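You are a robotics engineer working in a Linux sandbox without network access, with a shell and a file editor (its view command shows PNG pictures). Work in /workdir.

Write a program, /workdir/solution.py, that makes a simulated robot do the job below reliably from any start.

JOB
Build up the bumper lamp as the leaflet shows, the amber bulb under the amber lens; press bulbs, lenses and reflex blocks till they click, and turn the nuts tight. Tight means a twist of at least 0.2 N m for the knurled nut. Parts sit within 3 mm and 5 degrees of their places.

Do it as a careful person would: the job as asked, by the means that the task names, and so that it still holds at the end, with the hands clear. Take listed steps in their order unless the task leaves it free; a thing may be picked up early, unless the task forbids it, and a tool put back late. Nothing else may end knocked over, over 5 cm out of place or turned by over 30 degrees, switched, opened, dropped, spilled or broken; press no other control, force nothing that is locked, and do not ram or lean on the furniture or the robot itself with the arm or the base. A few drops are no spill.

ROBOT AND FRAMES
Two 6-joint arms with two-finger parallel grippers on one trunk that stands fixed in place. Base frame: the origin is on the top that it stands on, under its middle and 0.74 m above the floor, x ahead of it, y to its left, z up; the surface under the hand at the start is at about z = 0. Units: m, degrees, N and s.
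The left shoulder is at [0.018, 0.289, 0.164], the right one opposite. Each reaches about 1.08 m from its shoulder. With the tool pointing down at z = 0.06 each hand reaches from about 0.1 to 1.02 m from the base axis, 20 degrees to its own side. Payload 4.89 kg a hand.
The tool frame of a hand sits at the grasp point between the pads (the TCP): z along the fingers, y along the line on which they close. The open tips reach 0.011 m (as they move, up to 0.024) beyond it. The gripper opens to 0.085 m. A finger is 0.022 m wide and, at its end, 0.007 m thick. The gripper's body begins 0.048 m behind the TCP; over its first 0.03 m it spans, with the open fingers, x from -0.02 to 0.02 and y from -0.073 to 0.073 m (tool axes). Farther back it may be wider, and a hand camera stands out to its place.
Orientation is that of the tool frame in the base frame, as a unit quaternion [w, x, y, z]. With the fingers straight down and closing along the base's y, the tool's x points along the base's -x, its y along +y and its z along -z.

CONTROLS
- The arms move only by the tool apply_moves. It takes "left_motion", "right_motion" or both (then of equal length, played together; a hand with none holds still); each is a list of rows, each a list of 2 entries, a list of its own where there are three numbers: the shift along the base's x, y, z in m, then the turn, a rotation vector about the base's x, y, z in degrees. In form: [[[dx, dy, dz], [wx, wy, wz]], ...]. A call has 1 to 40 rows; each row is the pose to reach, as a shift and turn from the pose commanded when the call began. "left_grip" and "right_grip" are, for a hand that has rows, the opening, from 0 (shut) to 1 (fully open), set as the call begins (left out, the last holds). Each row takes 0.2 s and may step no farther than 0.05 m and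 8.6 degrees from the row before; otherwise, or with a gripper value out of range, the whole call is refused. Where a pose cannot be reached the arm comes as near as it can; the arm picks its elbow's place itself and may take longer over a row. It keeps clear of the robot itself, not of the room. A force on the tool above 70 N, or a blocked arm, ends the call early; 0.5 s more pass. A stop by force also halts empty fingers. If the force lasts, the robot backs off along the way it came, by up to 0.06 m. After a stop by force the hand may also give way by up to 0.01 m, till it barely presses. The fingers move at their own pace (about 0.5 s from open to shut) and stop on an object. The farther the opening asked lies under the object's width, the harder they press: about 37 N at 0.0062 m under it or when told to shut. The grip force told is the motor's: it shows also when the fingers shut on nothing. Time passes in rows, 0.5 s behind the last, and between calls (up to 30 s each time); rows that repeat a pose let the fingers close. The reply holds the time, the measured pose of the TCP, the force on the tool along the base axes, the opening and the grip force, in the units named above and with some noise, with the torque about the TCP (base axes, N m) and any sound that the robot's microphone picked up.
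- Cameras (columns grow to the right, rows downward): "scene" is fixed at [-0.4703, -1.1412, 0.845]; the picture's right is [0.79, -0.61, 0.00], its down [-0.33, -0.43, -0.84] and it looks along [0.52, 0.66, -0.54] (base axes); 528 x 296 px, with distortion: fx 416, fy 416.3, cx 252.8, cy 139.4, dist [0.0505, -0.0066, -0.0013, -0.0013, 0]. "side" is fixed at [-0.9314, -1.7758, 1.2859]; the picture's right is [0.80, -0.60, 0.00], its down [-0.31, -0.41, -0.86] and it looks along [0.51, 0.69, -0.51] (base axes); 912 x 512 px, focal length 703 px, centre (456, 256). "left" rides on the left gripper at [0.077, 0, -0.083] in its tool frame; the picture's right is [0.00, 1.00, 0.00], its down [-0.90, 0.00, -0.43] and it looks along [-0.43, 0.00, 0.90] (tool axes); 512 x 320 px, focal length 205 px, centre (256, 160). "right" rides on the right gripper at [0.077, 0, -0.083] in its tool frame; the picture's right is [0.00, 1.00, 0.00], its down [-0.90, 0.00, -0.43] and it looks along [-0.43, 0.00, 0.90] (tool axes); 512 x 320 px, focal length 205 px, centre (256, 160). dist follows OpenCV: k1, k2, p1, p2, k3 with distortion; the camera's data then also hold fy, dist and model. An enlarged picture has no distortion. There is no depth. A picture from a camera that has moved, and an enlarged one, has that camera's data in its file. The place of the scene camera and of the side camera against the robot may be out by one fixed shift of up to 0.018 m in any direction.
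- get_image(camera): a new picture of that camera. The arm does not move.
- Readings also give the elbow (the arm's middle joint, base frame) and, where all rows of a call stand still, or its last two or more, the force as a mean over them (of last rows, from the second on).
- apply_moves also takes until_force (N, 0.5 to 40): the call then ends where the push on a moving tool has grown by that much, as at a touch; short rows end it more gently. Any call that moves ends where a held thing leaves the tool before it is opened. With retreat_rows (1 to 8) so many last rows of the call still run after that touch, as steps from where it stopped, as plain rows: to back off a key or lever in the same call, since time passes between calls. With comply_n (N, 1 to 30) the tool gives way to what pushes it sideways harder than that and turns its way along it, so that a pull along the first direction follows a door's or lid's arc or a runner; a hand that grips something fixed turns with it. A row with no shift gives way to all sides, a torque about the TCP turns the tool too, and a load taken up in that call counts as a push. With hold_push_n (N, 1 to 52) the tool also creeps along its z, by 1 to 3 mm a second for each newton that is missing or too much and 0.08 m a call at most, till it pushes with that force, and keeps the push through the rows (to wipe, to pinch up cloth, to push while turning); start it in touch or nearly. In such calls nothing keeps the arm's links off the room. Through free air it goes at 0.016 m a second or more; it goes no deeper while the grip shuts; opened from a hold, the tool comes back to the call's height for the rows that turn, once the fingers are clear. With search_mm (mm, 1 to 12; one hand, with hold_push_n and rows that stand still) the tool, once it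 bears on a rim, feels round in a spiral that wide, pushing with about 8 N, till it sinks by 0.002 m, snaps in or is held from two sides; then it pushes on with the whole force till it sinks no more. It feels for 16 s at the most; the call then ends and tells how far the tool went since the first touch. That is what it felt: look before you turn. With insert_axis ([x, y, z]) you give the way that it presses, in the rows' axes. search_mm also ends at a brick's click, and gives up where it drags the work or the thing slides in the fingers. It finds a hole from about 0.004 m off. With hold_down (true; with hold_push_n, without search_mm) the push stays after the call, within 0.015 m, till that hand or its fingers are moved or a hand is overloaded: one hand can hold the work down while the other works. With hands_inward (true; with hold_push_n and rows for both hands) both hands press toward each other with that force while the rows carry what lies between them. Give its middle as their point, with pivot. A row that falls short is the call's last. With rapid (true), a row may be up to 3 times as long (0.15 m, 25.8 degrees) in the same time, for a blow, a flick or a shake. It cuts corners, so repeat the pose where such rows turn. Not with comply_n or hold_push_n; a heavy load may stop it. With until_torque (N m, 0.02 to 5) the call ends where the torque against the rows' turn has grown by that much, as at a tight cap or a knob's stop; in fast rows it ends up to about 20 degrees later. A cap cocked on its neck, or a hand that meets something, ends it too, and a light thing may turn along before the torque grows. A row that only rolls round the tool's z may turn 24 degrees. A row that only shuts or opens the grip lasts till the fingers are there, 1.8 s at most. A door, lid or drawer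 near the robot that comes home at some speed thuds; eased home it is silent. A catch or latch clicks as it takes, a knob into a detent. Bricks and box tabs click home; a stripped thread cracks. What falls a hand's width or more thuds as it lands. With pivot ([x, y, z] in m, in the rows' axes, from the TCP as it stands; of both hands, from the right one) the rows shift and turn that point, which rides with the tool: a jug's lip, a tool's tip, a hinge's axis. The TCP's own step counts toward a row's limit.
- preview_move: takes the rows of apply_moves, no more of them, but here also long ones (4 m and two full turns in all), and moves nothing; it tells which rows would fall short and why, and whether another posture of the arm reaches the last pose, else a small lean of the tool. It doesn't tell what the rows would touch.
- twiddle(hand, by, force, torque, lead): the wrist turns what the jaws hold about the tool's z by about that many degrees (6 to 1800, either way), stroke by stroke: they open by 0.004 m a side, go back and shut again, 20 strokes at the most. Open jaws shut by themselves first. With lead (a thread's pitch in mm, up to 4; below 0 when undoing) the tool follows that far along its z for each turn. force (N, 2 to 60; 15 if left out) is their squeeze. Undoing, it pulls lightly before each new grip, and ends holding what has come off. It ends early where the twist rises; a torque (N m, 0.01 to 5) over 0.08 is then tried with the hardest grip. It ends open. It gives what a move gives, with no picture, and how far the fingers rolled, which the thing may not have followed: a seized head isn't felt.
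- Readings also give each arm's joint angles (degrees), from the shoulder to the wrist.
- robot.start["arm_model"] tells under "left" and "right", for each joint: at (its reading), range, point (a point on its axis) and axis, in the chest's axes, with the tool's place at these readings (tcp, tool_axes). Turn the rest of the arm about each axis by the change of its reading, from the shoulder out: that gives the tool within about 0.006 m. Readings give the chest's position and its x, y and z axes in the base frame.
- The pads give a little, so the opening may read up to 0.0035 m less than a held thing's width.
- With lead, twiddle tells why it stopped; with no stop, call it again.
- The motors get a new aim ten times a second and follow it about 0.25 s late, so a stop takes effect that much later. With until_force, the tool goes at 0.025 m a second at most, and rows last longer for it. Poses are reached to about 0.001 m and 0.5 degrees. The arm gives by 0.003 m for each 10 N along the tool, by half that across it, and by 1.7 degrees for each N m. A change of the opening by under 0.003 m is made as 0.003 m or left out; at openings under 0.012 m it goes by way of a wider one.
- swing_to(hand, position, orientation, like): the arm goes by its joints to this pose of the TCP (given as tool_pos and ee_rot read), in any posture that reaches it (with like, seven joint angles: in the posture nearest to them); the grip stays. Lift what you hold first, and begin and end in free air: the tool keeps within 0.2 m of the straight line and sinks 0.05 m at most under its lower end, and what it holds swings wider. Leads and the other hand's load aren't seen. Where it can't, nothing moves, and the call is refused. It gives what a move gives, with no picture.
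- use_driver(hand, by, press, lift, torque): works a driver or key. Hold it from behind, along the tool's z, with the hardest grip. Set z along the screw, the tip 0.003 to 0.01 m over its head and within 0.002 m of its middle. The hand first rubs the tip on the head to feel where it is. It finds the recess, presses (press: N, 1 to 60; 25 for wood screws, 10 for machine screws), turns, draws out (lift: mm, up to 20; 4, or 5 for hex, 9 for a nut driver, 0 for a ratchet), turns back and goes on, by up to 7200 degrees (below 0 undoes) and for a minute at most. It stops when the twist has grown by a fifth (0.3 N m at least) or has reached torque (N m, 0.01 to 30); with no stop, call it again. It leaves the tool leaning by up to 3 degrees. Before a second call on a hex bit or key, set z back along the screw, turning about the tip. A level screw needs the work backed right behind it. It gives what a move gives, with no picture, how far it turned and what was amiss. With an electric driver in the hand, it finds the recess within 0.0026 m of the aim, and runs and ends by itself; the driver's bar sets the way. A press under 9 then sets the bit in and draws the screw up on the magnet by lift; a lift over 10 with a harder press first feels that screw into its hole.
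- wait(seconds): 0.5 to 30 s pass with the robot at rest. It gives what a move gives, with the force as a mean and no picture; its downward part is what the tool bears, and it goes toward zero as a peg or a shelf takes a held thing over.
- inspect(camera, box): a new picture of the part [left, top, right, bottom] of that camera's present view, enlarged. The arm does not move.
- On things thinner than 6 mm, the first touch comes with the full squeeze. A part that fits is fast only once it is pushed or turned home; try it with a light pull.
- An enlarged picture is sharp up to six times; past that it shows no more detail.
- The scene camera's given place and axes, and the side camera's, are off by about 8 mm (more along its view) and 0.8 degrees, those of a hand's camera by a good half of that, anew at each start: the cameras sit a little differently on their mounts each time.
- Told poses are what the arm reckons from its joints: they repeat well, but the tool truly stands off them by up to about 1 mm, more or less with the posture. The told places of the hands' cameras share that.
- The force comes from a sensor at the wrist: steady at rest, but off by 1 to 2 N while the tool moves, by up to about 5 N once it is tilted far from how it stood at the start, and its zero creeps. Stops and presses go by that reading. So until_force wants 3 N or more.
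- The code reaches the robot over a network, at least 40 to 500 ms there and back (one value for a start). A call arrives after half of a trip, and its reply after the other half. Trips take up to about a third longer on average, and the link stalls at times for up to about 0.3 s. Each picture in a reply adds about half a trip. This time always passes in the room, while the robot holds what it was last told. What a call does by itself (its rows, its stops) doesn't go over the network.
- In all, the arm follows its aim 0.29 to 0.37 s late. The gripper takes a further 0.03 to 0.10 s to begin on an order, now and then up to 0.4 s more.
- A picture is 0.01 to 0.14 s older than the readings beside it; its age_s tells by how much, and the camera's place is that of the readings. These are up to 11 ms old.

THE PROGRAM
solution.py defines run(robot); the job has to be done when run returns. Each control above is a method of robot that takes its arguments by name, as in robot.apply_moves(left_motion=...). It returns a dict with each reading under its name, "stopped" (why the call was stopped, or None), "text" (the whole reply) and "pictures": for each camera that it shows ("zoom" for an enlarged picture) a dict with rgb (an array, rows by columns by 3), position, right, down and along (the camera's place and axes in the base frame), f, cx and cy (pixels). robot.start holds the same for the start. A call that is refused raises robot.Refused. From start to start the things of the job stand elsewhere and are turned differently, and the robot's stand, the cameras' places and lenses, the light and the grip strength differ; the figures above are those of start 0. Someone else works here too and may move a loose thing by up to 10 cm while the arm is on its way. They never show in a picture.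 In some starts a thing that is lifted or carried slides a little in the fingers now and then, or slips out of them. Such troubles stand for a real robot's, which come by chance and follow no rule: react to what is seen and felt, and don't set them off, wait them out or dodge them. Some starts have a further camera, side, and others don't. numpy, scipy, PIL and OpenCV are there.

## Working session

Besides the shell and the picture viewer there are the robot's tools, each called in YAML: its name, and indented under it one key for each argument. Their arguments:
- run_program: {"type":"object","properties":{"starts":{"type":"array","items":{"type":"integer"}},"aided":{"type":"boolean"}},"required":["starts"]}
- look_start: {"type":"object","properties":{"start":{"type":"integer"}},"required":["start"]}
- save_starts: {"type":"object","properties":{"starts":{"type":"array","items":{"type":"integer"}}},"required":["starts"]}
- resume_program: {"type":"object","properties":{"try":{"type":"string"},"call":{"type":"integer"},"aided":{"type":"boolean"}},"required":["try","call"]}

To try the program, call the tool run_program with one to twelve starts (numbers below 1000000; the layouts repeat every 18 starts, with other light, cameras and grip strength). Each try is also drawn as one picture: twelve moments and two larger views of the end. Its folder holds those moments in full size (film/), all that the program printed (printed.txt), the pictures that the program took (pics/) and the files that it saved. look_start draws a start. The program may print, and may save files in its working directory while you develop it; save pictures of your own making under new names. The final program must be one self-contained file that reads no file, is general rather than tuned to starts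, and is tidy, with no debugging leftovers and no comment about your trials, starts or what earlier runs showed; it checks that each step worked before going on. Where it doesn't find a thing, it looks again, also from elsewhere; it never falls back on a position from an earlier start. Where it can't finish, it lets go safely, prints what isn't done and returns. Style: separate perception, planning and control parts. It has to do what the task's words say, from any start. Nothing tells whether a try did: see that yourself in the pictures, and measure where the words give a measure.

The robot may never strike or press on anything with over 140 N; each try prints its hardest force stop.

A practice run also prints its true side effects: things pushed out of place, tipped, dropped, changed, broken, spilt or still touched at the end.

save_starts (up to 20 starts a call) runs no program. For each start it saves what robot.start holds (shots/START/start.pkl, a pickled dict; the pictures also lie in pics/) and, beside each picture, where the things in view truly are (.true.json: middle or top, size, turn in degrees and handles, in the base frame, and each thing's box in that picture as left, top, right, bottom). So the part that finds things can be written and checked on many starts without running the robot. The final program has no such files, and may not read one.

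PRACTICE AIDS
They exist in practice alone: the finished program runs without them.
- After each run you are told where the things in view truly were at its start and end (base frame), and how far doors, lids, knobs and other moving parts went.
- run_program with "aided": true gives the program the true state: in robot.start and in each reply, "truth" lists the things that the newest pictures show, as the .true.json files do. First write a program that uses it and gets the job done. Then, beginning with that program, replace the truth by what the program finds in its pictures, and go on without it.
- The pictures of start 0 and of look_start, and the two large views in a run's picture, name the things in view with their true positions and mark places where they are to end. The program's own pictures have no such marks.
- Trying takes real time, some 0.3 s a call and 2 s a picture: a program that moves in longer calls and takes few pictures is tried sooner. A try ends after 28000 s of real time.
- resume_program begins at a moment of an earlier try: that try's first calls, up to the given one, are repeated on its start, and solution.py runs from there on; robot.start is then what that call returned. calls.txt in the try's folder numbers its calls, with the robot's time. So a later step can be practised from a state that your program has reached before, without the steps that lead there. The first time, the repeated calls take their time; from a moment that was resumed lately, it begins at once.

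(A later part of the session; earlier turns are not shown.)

```bash
cd /workdir; cut -c1-150 runs/020_start0/log.txt | grep -v "entry\|shut\|STATE\|down False\|spot\|pushed" | head -190
```

```text
  61 #37 calibration right [1.1 0.1 3.3 0.4 0.2 0.1] [250.4 -150.0 0.0 0.1 0.1 89.9] 6
  61 #37 (white red amber)
  90 #52 calibration left [-1.0 3.0 1.4 -0.5 0.0 -0.2] [249.6 -150.5 -0.2 -0.0 0.1 89.9] 6
  90 #52 (white red amber)
  95 #52 leaflet (0.87 [609.6 -153.0 0.4 0.1 -0.1 -87.2])
  97 #52 bezel (0.92 [402.7 -132.9 12.4 6.7 9.9 92.8])
  99 #52 parts box (0.45 [647.6 -671.3 -0.2 -0.1 0.1 94.0])
 101 #52 bulb stand (0.62 [315.6 170.3 0.6 0.0 -0.0 90.0])
 103 #52 bezel rest (0.74 [371.1 -151.1 -1.2 0.2 -0.2 89.9])
 186 #83 ===== reflector -64
 186 #83 leg reflector left True 0.9439 [0.0 0.0 21.7 180.0 0.0 0.0] [249.4 -214.4 34.2 -0.1 -0.0 -90.1]
 190 #85 refit reflector 0.8902 1 [0.6 0.5 -0.0 -0.0 0.2 0.0]
 204 #92 in hand 0.8794 0.8792 [-0.1 0.6 0.1 0.0 0.0 0.0]
 211 #95 inserted False [-0.3 -0.1 0.2 0.3 -0.0 -0.2]
 214 #98 seated 0.7305 0.9167 [-0.5 -1.0 0.5 2.8 -0.5 -0.3]
 214 #98 ===== reflector 0
 214 #98 leg reflector right True 0.8125 [0.0 0.0 21.7 0.0 180.0 0.0] [249.6 -150.4 34.1 -0.1 -0.0 -90.1]
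 231 #103 refit reflector 0.8111 1 [0.5 0.4 0.2 0.1 0.1 0.0]
 241 #109 in hand 0.7804 0.875 [0.5 0.3 -0.8 -0.0 -0.0 0.1]
 248 #112 inserted False [0.0 0.4 0.8 0.0 0.0 0.1]
 251 #115 seated 0.6905 0.9167 [0.2 0.1 1.1 -0.1 -0.4 0.2]
 251 #115 ===== reflector 64
 251 #115 leg reflector right True 0.9907 [0.0 0.0 21.7 180.0 0.0 0.0] [249.8 -86.4 34.0 -0.0 0.1 89.9]
 258 #118 refit reflector 0.7849 1 [0.9 0.6 0.1 -0.1 0.2 0.0]
 274 #125 in hand 0.7436 0.875 [-0.3 0.8 -0.9 0.0 -0.0 0.1]
 281 #128 inserted False [-0.3 0.3 0.9 0.0 -0.1 0.1]
 284 #131 seated 0.6763 0.9208 [-0.4 0.0 0.8 -0.2 -0.2 0.1]
 284 #131 ===== clear bulb -64
 284 #131 leg clear bulb right True 3.367 [16.2 4.3 22.6 159.9 20.9 -66.2] [249.5 -214.4 50.4 -0.0 0.1 89.9]
 287 #133 refit clear bulb 0.9518 0.9167 [-0.2 0.1 0.6 0.0 0.0 0.1]
 298 #139 in hand 0.6085 0.575 [0.4 0.5 2.1 -0.2 -0.0 -0.1]
 305 #142 inserted False [0.2 0.4 -0.7 -0.1 -0.0 0.1]
 313 #147 seated 0.6804 0.7958 [1.3 0.1 3.1 -0.0 -0.2 -0.2]
 316 #149 touch [0.6 -0.1 0.7 -0.1 0.1 -0.1]
 319 #150 press 25 [0.9 0.3 -0.5 0.0 0.0 -0.1] 1
 320 #151 ===== clear bulb 0
 320 #151 leg clear bulb right True 4.143 [-16.2 -4.3 22.6 -17.6 134.1 7.3] [249.6 -150.4 50.3 -0.1 -0.0 -90.1]
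 327 #154 refit clear bulb 0.9342 0.9208 [0.3 1.0 0.6 -0.1 0.0 0.0]
 337 #160 in hand 0.6283 0.5583 [-1.3 0.1 -0.0 0.2 -0.0 0.2]
 342 #163 inserted False [0.2 0.2 0.4 -0.1 0.1 0.2]
 347 #167 seated 0.797 0.7458 [0.2 0.8 2.1 1.3 -0.2 -0.7]
 350 #169 touch [0.8 -0.2 0.7 0.1 0.1 -0.3]
 352 #170 press 25 [1.0 0.3 -0.4 0.1 0.3 -0.3] 1
 353 #171 ===== amber bulb 64
 354 #171 leg amber bulb right False 15.77 [-17.1 -5.9 -4.7 -75.1 -12.6 -144.3] [100.0 -140.0 10.0 -117.9 -24.4 119.5]
 358 #173 refit amber bulb 0.7691 0.9333 [0.2 -0.3 -2.9 -3.3 -1.5 1.0]
 360 #175 down True [0.1 0.7 1.6 -0.0 -0.3 -0.0]
 369 #179 in hand 0.7277 0.5708 [1.2 0.2 -1.2 0.8 0.0 0.7]
 374 #182 set down True [0.1 0.4 0.8 0.2 0.2 0.2]
 376 #184 leg amber bulb right True 3.638 [-15.9 -5.5 22.6 -22.4 133.5 9.3] [249.8 -86.4 50.2 -0.1 -0.0 -90.1]
 381 #187 refit amber bulb 0.7874 0.925 [-0.4 0.9 -3.7 -3.1 -4.2 -0.5]
 381 #187 leg amber bulb right True 10.54 [-16.9 -4.7 21.2 -17.7 129.0 8.3] [249.8 -86.4 50.2 -0.1 -0.0 -90.1]
 383 #189 refit amber bulb 0.7799 0.925 [0.1 0.3 2.0 -0.4 2.8 -0.0]
 410 #197 in hand 0.6815 0.5583 [-0.6 0.2 -1.8 -0.4 -0.0 -0.4]
 416 #200 inserted False [-0.1 0.4 0.0 -0.0 -0.2 -0.2]
 420 #204 seated 0.7346 0.675 [0.1 -2.3 -2.8 -0.6 -0.1 -0.7]
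 423 #206 touch [0.4 0.6 0.9 0.0 0.1 0.1]
 426 #207 press 25 [0.3 0.6 -0.2 0.0 0.1 0.1] 1
 427 #208 ===== white lens -64
 430 #210 refit white lens 0.6218 0.925 [0.2 0.5 -0.1 -0.2 -0.2 -0.1]
 430 #210 ripple white lens 1 0.0008533
 432 #210 leg white lens left False 21.69 [0.0 20.4 0.0 -0.0 -127.3 127.3] [80.0 -160.0 21.6 53.8 89.2 89.2]
 449 #214 refit white lens 0.9894 1 [-1.9 -0.7 0.6 -0.1 0.1 0.2]
 461 #221 in hand 0.6975 0.7875 [-1.7 0.9 1.1 -0.1 0.0 0.1]
 466 #224 set down True [0.3 -0.5 -0.1 0.1 -0.3 -0.1]
 471 #226 leg white lens right False 11.16 [0.0 12.2 14.6 104.1 104.1 -37.9] [80.0 -160.0 26.8 0.0 0.0 -60.0]
 487 #232 refit white lens 0.9767 1 [1.6 -0.2 1.1 0.2 -0.5 -0.0]
 501 #239 in hand 0.3835 0.7917 [-0.3 0.1 -0.1 -0.0 0.0 0.0]
 507 #242 set down True [0.2 0.4 1.0 -0.1 0.2 0.1]
 509 #244 leg white lens right True 0.2822 [-0.0 0.0 22.2 180.0 -0.0 0.0] [249.5 -214.4 50.7 -0.0 0.1 89.9]
 512 #246 refit white lens 0.8045 1 [-0.9 -0.5 0.7 -0.3 -0.1 -0.0]
 525 #253 in hand 0.7946 0.7417 [0.4 0.5 -0.9 -0.1 -0.0 -0.2]
 533 #257 inserted False [-0.2 0.3 2.5 0.3 -0.1 -0.1]
 536 #261 seated 0.9577 0.8667 [-0.2 0.7 3.8 -0.8 -0.1 -0.0]
 539 #263 touch [0.4 -0.2 1.1 0.0 -0.3 0.1]
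 542 #264 press 25 [0.7 0.3 1.1 0.0 -0.3 0.1] 0
 546 #265 press 40 [0.8 -0.0 -0.2 -0.1 0.1 0.1] 1
 547 #266 ===== red lens 0
 549 #268 refit red lens 0.9198 0.9667 [-0.0 0.1 -0.5 0.1 -0.2 -0.2]
 549 #268 ripple red lens 1 0.09
 551 #268 leg red lens right False 19.83 [0.0 19.0 -0.0 69.3 69.3 -69.3] [420.0 -420.0 21.6 87.5 -25.0 -25.0]
 554 #270 refit red lens 0.974 1 [-0.4 0.0 0.4 -0.2 0.1 0.2]
 563 #276 in hand 0.9135 0.8 [1.0 0.4 -0.9 -0.1 -0.0 0.1]
 568 #279 set down True [0.3 -0.7 1.3 -0.1 -0.1 -0.0]
 572 #281 leg red lens right False 11.35 [0.0 13.4 13.4 100.8 100.8 -41.8] [420.0 -420.0 26.8 0.0 0.0 150.0]
 574 #283 refit red lens 0.9612 1 [0.3 -1.1 0.7 0.0 -0.0 0.1]
 587 #290 in hand 0.872 0.7667 [-0.9 -0.5 0.7 -0.0 0.0 0.1]
 593 #293 set down True [-0.1 -0.1 0.5 -0.0 -0.0 -0.2]
 595 #295 leg red lens right True 0.3649 [-0.0 0.0 22.2 180.0 -0.0 0.0] [249.6 -150.4 50.6 -0.0 0.1 89.9]
 598 #297 refit red lens 0.9271 1 [-0.4 0.0 1.0 0.0 0.0 0.1]
 607 #303 in hand 0.7092 0.7417 [0.8 0.4 -0.3 -0.2 -0.0 0.1]
 616 #307 inserted False [0.5 0.2 2.3 0.2 0.2 0.0]
 620 #311 seated 0.8604 0.6792 [0.4 -0.5 0.3 0.0 -0.1 0.0]
 622 #313 touch [-0.2 0.2 0.8 -0.1 -0.0 0.1]
 625 #314 press 25 [-0.4 0.3 0.0 -0.1 0.1 0.2] 1
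 626 #315 ===== amber lens 64
 629 #317 refit amber lens 0.8452 0.8708 [-0.1 0.2 -0.3 0.1 -0.2 -0.1]
 629 #317 ripple amber lens 1 0.152
 630 #317 leg amber lens right False 11.68 [0.0 13.4 13.4 100.8 100.8 -41.8] [400.0 -460.0 26.8 0.0 0.0 150.0]
 636 #320 refit amber lens 0.892 1 [0.2 0.0 0.4 0.0 -0.1 0.1]
 647 #326 in hand 0.8065 0.7708 [-0.6 -0.3 0.8 0.1 0.0 -0.2]
 652 #329 set down True [-0.1 0.1 0.3 -0.1 -0.1 -0.1]
 654 #331 leg amber lens right True 0.4044 [-0.0 0.0 22.2 180.0 -0.0 0.0] [249.8 -86.4 50.4 -0.0 0.1 89.9]
 657 #333 refit amber lens 0.8851 1 [0.1 0.4 1.0 0.0 0.0 -0.2]
 665 #339 in hand 0.6285 0.7458 [0.3 0.8 0.6 -0.0 -0.0 -0.0]
 673 #343 inserted False [0.2 -0.0 2.0 0.3 -0.2 -0.3]
 680 #348 seated 0.7066 0.4417 [-0.7 0.1 0.7 -0.2 0.2 -0.3]
 683 #350 touch [0.2 -0.0 1.3 0.4 0.1 -0.1]
 686 #351 press 25 [0.6 0.3 1.3 0.2 0.2 0.0] 0
 689 #352 press 40 [0.2 0.2 -0.0 0.2 -0.0 -0.1] 1
 690 #353 ===== reflex block -109
 695 #356 refit reflex block 0.9843 1 [0.6 -1.2 1.6 -3.2 -4.8 0.1]
 695 #356 ripple reflex block 1 0.1324
 699 #358 refit reflex block 0.8753 1 [-0.4 0.9 -0.1 1.2 2.8 -0.1]
 699 #358 ripple reflex block 1 0.1394
 699 #358 leg reflex block right True 1.224 [5.0 0.0 23.2 180.0 0.0 0.0] [249.3 -259.4 37.0 -0.1 -0.0 -90.1]
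 701 #360 refit reflex block 0.9081 1 [-0.8 0.2 0.8 -1.6 -3.0 -0.1]
 709 #366 in hand 0.9277 0.6 [0.9 -0.5 -1.0 -0.1 0.0 0.2]
 716 #370 inserted False [0.5 0.2 2.4 -0.2 -0.1 0.1]
 719 #374 seated 0.674 0.5125 [0.3 0.8 0.4 0.7 -0.1 -0.0]
 722 #376 touch [0.0 0.3 1.0 0.1 -0.3 -0.1]
 724 #377 press 25 [0.4 0.2 0.9 0.1 -0.2 -0.1] 0
 727 #378 press 40 [0.2 -0.0 -0.2 0.1 -0.3 -0.3] 1
 728 #379 ===== reflex block 109
 730 #379 leg reflex block right False 12.11 [-12.7 0.0 18.2 171.7 -0.0 54.1] [360.0 -500.0 13.0 -0.0 -0.0 55.9]
 733 #381 refit reflex block 0.9798 1 [-0.2 0.4 0.9 0.2 2.2 -0.1]
 741 #387 in hand 0.9805 0.7083 [0.4 0.3 1.0 0.0 -0.0 0.0]
 746 #390 set down True [0.1 -0.4 0.5 0.1 -0.1 -0.2]
 748 #392 leg reflex block right True 1.267 [-5.0 0.0 23.2 0.0 180.0 0.0] [249.9 -41.4 36.6 -0.1 -0.0 -90.1]
 752 #395 refit reflex block 0.9347 1 [0.0 -1.3 0.5 2.4 -1.9 -0.1]
 762 #401 in hand 0.8905 0.6125 [-0.2 0.3 -0.3 0.0 -0.0 0.0]
 770 #405 inserted False [0.0 0.2 2.2 -0.3 0.1 -0.1]
 774 #409 seated 0.6368 0.6583 [0.6 -2.9 -4.9 0.5 -0.2 0.8]
 776 #411 touch [0.0 0.2 1.3 0.1 -0.2 -0.0]
 779 #412 press 25 [-0.2 -0.2 0.1 -0.1 0.1 -0.1] 1
 780 #413 ===== bezel 0
 780 #413 leg bezel right True 2.393 [-35.0 0.0 16.5 0.0 180.0 0.0] [249.6 -150.4 35.8 -0.0 0.1 89.9]
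 784 #416 refit bezel 0.6342 0.7333 [-1.0 0.4 2.0 0.6 0.5 0.2]
 792 #422 in hand 0.9262 0.45 [-0.2 -0.6 -0.4 0.0 -0.0 -0.1]
 802 #426 inserted False [0.5 0.1 -0.3 0.0 -0.1 -0.0]
 805 #429 seated 0.6869 0.3583 [0.1 -0.0 1.2 0.9 -0.0 0.0]
 805 #429 ===== nut -150
 806 #429 leg nut left True 2.335 [-0.0 0.0 20.0 46.6 173.9 -0.0] [249.2 -300.4 56.4 -0.1 -0.0 -60.1]
 822 #434 refit nut 0.9365 1 [-0.7 0.7 0.9 -0.0 -0.0 -0.6]
 830 #440 in hand 0.8357 0.5917 [-0.3 -0.4 -0.4 0.0 -0.0 -0.0]
 836 #444 inserted False [0.4 0.5 7.3 -0.0 0.1 0.1]
 838 #446 in hand 0.7846 0.5875 [0.1 -0.2 -0.2 -0.0 -0.0 0.0]
 847 #451 searched [0.3 1.2 1.2 -0.3 -0.3 -0.0]
 847 #451 inserted False [0.3 1.2 1.2 -0.3 -0.3 -0.0]
 893 #452 twiddle None 900 [250.1 -300.6 74.5 126.9 126.5 -1.3]
 945 #453 twiddle None 900 [250.3 -300.3 72.1 126.7 126.5 -0.7]
 978 #454 twiddle the twist at the wrist rose to the torque asked for 330 [250.0 -300.1 71.3 122.2 130.6 -1.8]
 979 #456 seated 0.4933 1 [0.4 0.8 1.5 0.0 0.4 -0.1]
 979 #456 ===== nut 150
 981 #456 leg nut right True 12.9 [0.0 0.0 20.0 90.0 -155.9 -0.0] [250.0 -0.4 55.8 -0.1 -0.1 -150.1]
 992 #459 the right arm would meet the robot
 992 #459 leg nut right True 12.9 [-0.0 -0.0 20.0 90.0 -155.9 -0.0] [250.0 -0.4 55.8 -0.1 -0.1 -150.1]
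 992 #460 the right arm would meet the robot
 992 #460 leg nut right True 12.9 [0.0 0.0 20.0 127.3 -127.3 -0.0] [250.0 -0.4 55.8 0.1 0.2 179.9]
 992 #461 the right arm would meet the robot
 992 #461 leg nut right True 12.9 [-0.0 -0.0 20.0 127.3 -127.3 -0.0] [250.0 -0.4 55.8 0.1 0.2 179.9]
 993 #462 the right arm would meet the robot
 993 #462 leg nut right True 12.9 [0.0 0.0 20.0 46.6 -173.9 -0.0] [250.0 -0.4 55.8 -0.1 -0.1 -120.1]
 993 #463 the right arm would meet the robot
 993 #463 leg nut right True 12.9 [-0.0 -0.0 20.0 46.6 -173.9 -0.0] [250.0 -0.4 55.8 -0.1 -0.1 -120.1]
 993 #464 the right arm would meet the robot
 993 #464 leg nut right True 12.9 [-0.0 0.0 20.0 173.9 -46.6 0.0] [250.0 -0.4 55.8 -0.0 0.2 119.9]
 994 #465 the right arm would meet the robot
 994 #465 leg nut right True 12.9 [0.0 -0.0 20.0 173.9 -46.6 -0.0] [250.0 -0.4 55.8 -0.0 0.2 119.9]
 994 #466 the right arm would meet the robot
 994 #466 leg nut right True 12.9 [0.0 0.0 20.0 0.0 180.0 0.0] [250.0 -0.4 55.8 -0.1 -0.0 -90.1]
 994 #467 the right arm would meet the robot
 994 #467 leg nut right True 12.9 [-0.0 0.0 20.0 0.0 180.0 -0.0] [250.0 -0.4 55.8 -0.1 -0.0 -90.1]
 995 #468 the right arm would meet the robot
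 995 #468 leg nut right True 12.9 [0.0 0.0 20.0 155.9 90.0 -0.0] [250.0 -0.4 55.8 -0.1 0.1 29.9]
 995 #469 the right arm would meet the robot
 995 #469 leg nut right True 12.9 [-0.0 -0.0 20.0 155.9 90.0 0.0] [250.0 -0.4 55.8 -0.1 0.1 29.9]
 995 #470 the right arm would meet the robot
 995 #470 TROUBLE no way was found to bring the nut to its seat
 997 #470 leg nut right True 12.9 [0.0 0.0 20.0 90.0 -155.9 -0.0] [250.0 -0.4 55.8 -0.1 -0.1 -150.1]
 999 #471 the right arm would meet the robot
 999 #471 leg nut right True 12.9 [-0.0 -0.0 20.0 90.0 -155.9 -0.0] [250.0 -0.4 55.8 -0.1 -0.1 -150.1]
 999 #472 the right arm would meet the robot
 999 #472 leg nut right True 12.9 [0.0 0.0 20.0 127.3 -127.3 -0.0] [250.0 -0.4 55.8 0.1 0.2 179.9]
 999 #473 the right arm would meet the robot
 999 #473 leg nut right True 12.9 [-0.0 -0.0 20.0 127.3 -127.3 -0.0] [250.0 -0.4 55.8 0.1 0.2 179.9]
1000 #474 the right arm would meet the robot
1000 #474 leg nut right True 12.9 [0.0 0.0 20.0 46.6 -173.9 -0.0] [250.0 -0.4 55.8 -0.1 -0.1 -120.1]
1000 #475 the right arm would meet the robot
1000 #475 leg nut right True 12.9 [-0.0 -0.0 20.0 46.6 -173.9 -0.0] [250.0 -0.4 55.8 -0.1 -0.1 -120.1]
```

```bash
cd /workdir; ls; wc -l src/*.py exp/*.py; ls runs | tail -20
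```

```text
build.py
exp
lib.py
pics
runs
shots
solution.py
src
start0
tmp
   148 src/00_head.py
   223 src/10_shape.py
   150 src/20_picture.py
   141 src/25_edges.py
   224 src/30_find.py
   127 src/40_kin.py
   117 src/45_space.py
    48 src/50_world.py
   214 src/55_grasp.py
   138 src/60_control.py
    78 src/65_rig.py
   207 src/70_scout.py
   217 src/80_work.py
    41 src/90_job.py
    32 exp/close.py
    56 exp/common.py
    10 exp/explore.py
    10 exp/full.py
    47 exp/m.py
    60 exp/m1.py
    40 exp/m2.py
    18 exp/m3.py
    18 exp/m4.py
    24 exp/selfcol.py
    20 exp/survey.py
    17 exp/views.py
  2425 total
011_start16
011_start31
011_start4
011_start50
011_start6
011_start7
011_start8
011_start9
012_start7
013_start7
014_start7
015_start7
016_start7
017_start7
018_start7
019_start7
020_start0
020_start1
020_start2
020_start3
```

```bash
cd /workdir; cat src/00_head.py src/10_shape.py
```

```text
"""Builds up the rear bumper lamp: reflectors, bulbs, lenses, reflex blocks, bezel and nuts.

The file has five parts: geometry, part models, perception, planning and control; the job
itself comes last. Lengths are in metres, angles in degrees, poses are 4 x 4 matrices.
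"""
import functools
import itertools
from dataclasses import dataclass, field

import cv2
import numpy as np
from scipy import ndimage
from scipy.optimize import least_squares
from scipy.spatial import ConvexHull
from scipy.spatial.transform import Rotation

MM = 0.001
HANDS = ("left", "right")
X, Y, Z = np.eye(3)


class Trouble(Exception):
    """A step did not work out; the text says what was seen or felt."""


class NoWay(Trouble):
    """A move was given up before it began."""


class Lost(Trouble):
    """A part has to be looked for."""

    def __init__(self, thing, text):
        super().__init__(f"the {thing.kind.name} {text}")
        self.thing = thing


# ======================================================================================
# Geometry
# ======================================================================================

def pose(rot=None, at=(0, 0, 0)):
    out = np.eye(4)
    if rot is not None:
        out[:3, :3] = rot
    out[:3, 3] = at
    return out


def shift(*vector):
    return pose(at=np.ravel(vector))


def turn(axis, degrees):
    return pose(Rotation.from_rotvec(np.asarray(axis, float) * degrees, degrees=True).as_matrix())


def raised(p, height):
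    return shift(0, 0, height) @ p


def inverse(p):
    return pose(p[:3, :3].T, -p[:3, :3].T @ p[:3, 3])


def carry(p, points):
    """Points given in the frame p, expressed in its parent frame."""
    return np.asarray(points) @ p[:3, :3].T + p[:3, 3]


def unit(v):
    return v / np.maximum(np.linalg.norm(v, axis=-1, keepdims=True), 1e-12)


def rotvec(rot):
    return Rotation.from_matrix(rot).as_rotvec(degrees=True)


def from_step(step):
    """The pose of a step: three shifts, then a rotation vector."""
    return pose(Rotation.from_rotvec(step[3:], degrees=True).as_matrix(), step[:3])


def to_step(p):
    return np.r_[p[:3, 3], rotvec(p[:3, :3])]


def nudge(p, step):
    """The pose p shifted along, and turned on the spot about, its parent's axes."""
    return pose(from_step(step)[:3, :3] @ p[:3, :3], p[:3, 3] + step[:3])


def step_between(a, b):
    """The step by which nudge takes a to b."""
    return np.r_[b[:3, 3] - a[:3, 3], rotvec(b[:3, :3] @ a[:3, :3].T)]


def gap_between(a, b):
    """How far apart two poses are: (metres, degrees)."""
    step = step_between(a, b)
    return np.linalg.norm(step[:3]), np.linalg.norm(step[3:])


def line_of_poses(a, b, stride, swing):
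    """Evenly spaced poses from a (left out) to b."""
    far, angle = gap_between(a, b)
    count = max(1, int(np.ceil(max(far / stride, angle / swing))))
    step = step_between(a, b)
    return [nudge(a, step * k / count) for k in range(1, count + 1)]


def angle_between(u, v):
    return np.degrees(np.arccos(np.clip(unit(u) @ unit(v), -1, 1)))


def corners(half, centre=(0, 0, 0)):
    return np.array(list(itertools.product((-1, 1), repeat=3))) * np.asarray(half) + centre


def ring(radius, z, count=32):
    a = np.arange(count) * 2 * np.pi / count
    return np.c_[radius * np.cos(a), radius * np.sin(a), np.full(count, z)]


def rectangle(half_x, half_y, z, centre=(0, 0)):
    return np.array([[centre[0] + i * half_x, centre[1] + j * half_y, z]
                     for i, j in ((1, 1), (-1, 1), (-1, -1), (1, -1))], float)


def rounded(half_x, half_y, radius, z):
    arc = ring(radius, z, 16) @ turn(Z, 11.25)[:3, :3].T
    radius *= np.cos(np.radians(11.25))
    return arc + np.sign(arc) * [half_x - radius, half_y - radius, 0]


def level_grid(reach, stride):
    """Level shifts within a circle, nearest first."""
    steps = np.arange(-round(reach / stride), round(reach / stride) + 1) * stride
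    grid = np.array([[x, y, 0] for x in steps for y in steps if np.hypot(x, y) <= reach + stride / 2])
    return grid[np.argsort(np.linalg.norm(grid, axis=1), kind="stable")]


DOWN = pose(np.diag([-1.0, 1.0, -1.0]))


def tool_at(at, yaw=0.0, lean=0.0):
    """A tool pose: fingers down, the wrist leaning away from the camera's side by lean."""
    return shift(at) @ turn(Z, yaw) @ turn(Y, lean) @ DOWN


# ======================================================================================
# Models of the things (sizes in this part are in millimetres)
# ======================================================================================

ANY, LIGHT, DARK = np.zeros(3), np.full(3, 1 / 3), np.full(3, -1 / 3)
REDDISH, YELLOWISH, BLUISH = np.array([1, -0.5, -0.5]), np.array([0.3, 0.7, -1]), np.array([-1, 0.2, 0.8])
WARM, BRASSY = np.array([0.9, 0.2, -0.3]), np.array([0, 1.5, -1.5])


class Shape:
    """The edges by which a thing is seen. An edge's tone tells how its inner side differs in colour."""

    def __init__(self, middle=0.0):
        self.origin = middle * Z
        self.edges = np.zeros((0, 6, 3))  # start, end, the two faces' normals, inward, tone
        self.creases = np.zeros(0, bool)
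        self.solids = []

    def _add(self, start, end, first, second, inward, tone, creases):
        columns = (start - self.origin) * MM, (end - self.origin) * MM, first, second, inward, tone
        self.edges = np.r_[self.edges, np.stack(np.broadcast_arrays(*columns), axis=1)]
        self.creases = np.r_[self.creases, np.full(len(start), creases)]
        return self

    def solid(self, points):
        """A convex piece that hides what lies behind it."""
        self.solids.append(np.unique(ConvexHull((points - self.origin) * MM).equations.round(7), axis=0))
        return self

    def outline(self, points, tone):
        """The outline of a convex piece, from whichever side it is seen."""
        hull = ConvexHull(points)
        face, corner = np.nonzero(hull.neighbors > np.arange(len(hull.simplices))[:, None])
        first, second = hull.equations[face, :3], hull.equations[hull.neighbors[face, corner], :3]
        bent = np.sum(first * second, axis=1) < 0.99999
        start, end = (points[hull.simplices[face, (corner + k) % 3]][bent] for k in (1, 2))
        return self._add(start, end, first[bent], second[bent], -unit(first + second)[bent], tone, False)

    def body(self, points, tone):
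        return self.outline(points, tone).solid(points)

    def window(self, points, facing, tone):
        """The rim of an opening that one looks through."""
        following = np.roll(points, -1, axis=0)
        walls = unit(np.cross(Z, following - points))
        return self._add(points, following, facing, walls, -unit(facing + walls), tone, False)

    def lines(self, start, end, facing):
        return self._add(start, end, facing, facing, unit(np.cross(facing, end - start)), ANY, True)

    def loop(self, points, facing, tone=ANY):
        """A flat closed line that shows from the side it is facing."""
        following = np.roll(points, -1, axis=0)
        inward = unit(np.cross(facing, following - points))
        inward *= np.sign(np.sum(inward * (points.mean(axis=0) - points)))
        return self._add(points, following, facing, facing, inward, tone, True)


def block_of(half_x, half_y, low, high, centre=(0, 0)):
    return np.r_[rectangle(half_x, half_y, low, centre), rectangle(half_x, half_y, high, centre)]


def box_of(points):
    low, high = points.min(axis=0) * MM, points.max(axis=0) * MM
    return shift((low + high) / 2), (high - low) / 2


@dataclass(eq=False)
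class Kind:
    """A sort of thing: how it looks, the boxes that it fills and the ways in which it can lie."""
    name: str
    colour: str
    shape: Shape
    boxes: list
    rests: list = field(default_factory=lambda: [np.eye(4)])
    yaws: range = range(0, 180, 10)
    pattern: float = 0.0  # the pitch of the pattern by which its top is told from its bottom

    @property
    def half(self):
        return np.max([np.abs(carry(at, corners(half))).max(axis=0) for at, half in self.boxes], axis=0)


@dataclass(eq=False)
class Thing:
    kind: Kind
    pose: np.ndarray
    fitted: bool = False
    top_known: bool = False

    @property
    def at(self):
        return self.pose[:3, 3]

    def boxes(self):
        return [(self.pose @ at, half) for at, half in self.kind.boxes]

    def corners(self, margin=0.0):
        return np.concatenate([carry(at, corners(half + margin)) for at, half in self.boxes()])


def boxy_part(name, colour, shape, size, pattern=0.0):
    """A part whose origin is its middle and that can lie on any face; the first rest is upright."""
    half = np.array(size) * MM / 2
    rests = [shift(half[2] * Z), shift(half[1] * Z) @ turn(X, 90), shift(half[0] * Z) @ turn(Y, 90)]
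    return Kind(name, colour, shape, [(np.eye(4), half)], rests, pattern=pattern * MM)


def reflector():
    shape = Shape(10.25).outline(np.r_[block_of(25.8, 17.5, 0, 19.1), rectangle(24.7, 16.4, 20.5)], ANY)
    rings = [rectangle(25.8, 17.5, 0), rectangle(25.8, 17.5, 19.1), rectangle(24.7, 16.4, 20.5),
             rectangle(23.35, 14.9, 20.5), rectangle(11.5, 7.05, 7.4), rectangle(11.5, 7.05, 0)]
    for k in range(4):
        shape.solid(np.concatenate([points[[k - 1, k]] for points in rings]))
    shape.loop(rings[3], Z).lines(rings[3], rings[4], Z).loop(rings[4], Z).loop(rings[5], -Z, DARK)
    kind = boxy_part("reflector", "grey", shape, (51.6, 35, 20.5))
    kind.rests.append(kind.rests[0] @ turn(X, 180))
    return kind


def bulb(name, colour, tone):
    profile = ((5.5, 14), (8.9, 18), (9.95, 22), (9.95, 35), (8.1, 39.1), (5.3, 41.1), (1, 42))
    shape = Shape(21).body(np.r_[rectangle(6.8, 1.8, 0), block_of(8, 3, 1.2, 13.9)], DARK)
    shape.body(np.concatenate([ring(radius, z, 20) for radius, z in profile]), tone)
    rests = [shift(0.01 * Z) @ turn(Y, 90) @ turn(Z, roll) for roll in (0, -45, 45, 90)]
    boxes = [box_of(block_of(10, 10, -7, 21)), box_of(block_of(8, 3, -21, -7))]
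    return Kind(name, colour, shape, boxes, rests, range(0, 360, 12))


def lens(colour, tone):
    points = np.r_[rounded(27.9, 19.3, 2.1, 0.5), rounded(29.7, 21.1, 3.9, 3.1), rounded(29.7, 21.1, 3.9, 49.9),
                   rounded(28, 19.4, 2.4, 52), rectangle(24.5, 17, 53.1)]
    return boxy_part(colour + " lens", colour, Shape(26.75).body(points, tone), (60, 43.2, 53.5), 3.9)


def reflex_block():
    points = np.r_[block_of(10.95, 21.45, 0.3, 23.9), rectangle(8.85, 19.35, 26)]
    return boxy_part("reflex block", "red", Shape(13).body(points, REDDISH), (22, 43.2, 26), 3.0)


def nut():
    points = np.r_[ring(12.1, 0), ring(12.9, 0.8), ring(12.9, 14.2), ring(12.1, 15)]
    return Kind("nut", "brass", Shape(7.5).body(points, BRASSY), [box_of(block_of(13, 13, -7.5, 7.5))],
                [shift(0.0075 * Z)], range(1))


def bezel():
    shape = Shape(5.75).outline(np.r_[rounded(167.8, 28.9, 6, 0.2), rounded(167.8, 28.9, 6, 11.3)], DARK)
    pieces = []
    for side, z in ((-1, 0.2), (1, 11.3)):
        shape.window(rectangle(121.8, 22.55, z), side * Z, DARK)
        shape.loop(ring(4, 11.3, 12) + 150 * side * X, Z, DARK)
        pieces += [block_of(165, 3.15, 0.2, 11.3, (0, 25.75 * side)), block_of(23, 27, 0.2, 11.3, (144.8 * side, 0))]
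    for piece in pieces:
        shape.solid(piece)
    boxes = [box_of(piece - shape.origin) for piece in pieces]
    return Kind("bezel", "black", shape, boxes, [shift(0.015 * Z)], range(0, 180, 3))


BAYS, END_BAYS, STUDS = (-64, 0, 64), (-109, 109), (-150, 150)
FLOOR, RIM, SOCKET_TOP, STUD_TOP, STRIP_PLACE = 24, 30.2, 37.5, 55, (37.5, 11.1)


def housing():
    shape = Shape().body(block_of(168, 28.9, 11.1, RIM), DARK).loop(rectangle(121.7, 23.05, RIM), Z)
    shape.loop(rectangle(189.7, 50.45, 11.1, (0, 6.5)), Z).solid(block_of(189.7, 50.45, 0, 11, (0, 6.5)))
    pieces = [block_of(190, 51, 0, 11, (0, 6.5)), block_of(168, 29, 0, RIM), block_of(187, 19, 0, 25)]
    for x in BAYS:
        shape.loop(rectangle(11.1, 6.7, SOCKET_TOP, (x, 0)), Z, LIGHT)
        shape.loop(rectangle(8.3, 3.3, SOCKET_TOP - 0.2, (x, 0)), Z, DARK)
        shape.loop(rectangle(26.1, 4.6, STRIP_PLACE[1], (x, STRIP_PLACE[0])), Z, X)
        pieces.append(block_of(11.5, 7, FLOOR, SOCKET_TOP + 0.5, (x, 0)))
    for x in STUDS:
        shape.body(np.r_[ring(2.9, RIM, 12), ring(2.9, STUD_TOP, 12)] + x * X, LIGHT)
        pieces.append(block_of(3, 3, RIM, STUD_TOP, (x, 0)))
    return Kind("housing", "dark", shape, [box_of(piece) for piece in pieces], yaws=range(0, 360, 3))


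def leaflet():
    face = np.array([[210, -96.5, 0], [210, 57, 265], [-210, 57, 265], [-210, -96.5, 0]])
    slope = np.degrees(np.arctan2(153.5, 265))
    shape = Shape().loop(face, turn(X, -slope)[:3, :3] @ -Y, WARM).solid(np.r_[face, rectangle(210, 96.5, 0)])
    slab = shift(face.mean(axis=0) * MM) @ turn(X, -slope) @ shift(0.03 * Y), np.array([213, 33, 153]) * MM
    return Kind("leaflet", "white", shape, [slab, box_of(block_of(213, 25, 0, 268, (0, 75)))])


def prop(name, colour, tone, pieces):
    shape = Shape()
    for piece in pieces:
        shape.body(piece, tone)
    return Kind(name, colour, shape, [box_of(piece) for piece in pieces], yaws=range(0, 180, 5))


REFLECTOR, BLOCK, NUT, BEZEL, HOUSING, LEAFLET = reflector(), reflex_block(), nut(), bezel(), housing(), leaflet()
BULBS = CLEAR_BULB, AMBER_BULB = bulb("clear bulb", "white", LIGHT), bulb("amber bulb", "amber", YELLOWISH)
LENSES = {"white": lens("white", LIGHT), "red": lens("red", REDDISH), "amber": lens("amber", YELLOWISH)}
KIT = {REFLECTOR: 3, CLEAR_BULB: 2, AMBER_BULB: 1, **dict.fromkeys(LENSES.values(), 1), BLOCK: 2, BEZEL: 1, NUT: 2}
PROPS = (prop("parts box", "brown", YELLOWISH, [block_of(110, 60, 0, 100)]),
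         prop("bulb stand", "blue", BLUISH, [block_of(74.5, 24, 0, 4)]
              + [block_of(12.5, 8, 4, 16, (x, 0)) for x in (-50, 0, 50)]),
         prop("bezel rest", "brown", YELLOWISH, [block_of(101, 9, 0, 2)]
              + [block_of(6.5, 37.5, 0, 12, (x, 0)) for x in (-101, 101)]))


@dataclass
class Fitting:
    """How a part goes in. Heights are those of its middle: at home, and from there up."""
    height: float
    hover: float
    entry: float
    push: float
    clicks: bool = False
    let_go: tuple = (0,)


FITTINGS = {REFLECTOR: Fitting(34.3, 30, 17, 8),
            **dict.fromkeys(BULBS, Fitting(49, 28, 13, 10, True, (1.5, 3, 4.5))),
            **dict.fromkeys(LENSES.values(), Fitting(50.75, 64, 10, 10, True)),
            BLOCK: Fitting(37, 64, 10, 10, True),
            BEZEL: Fitting(36, 58, 28, 10),
            NUT: Fitting(49.3, 30, 18, 5, False, (7,))}
```

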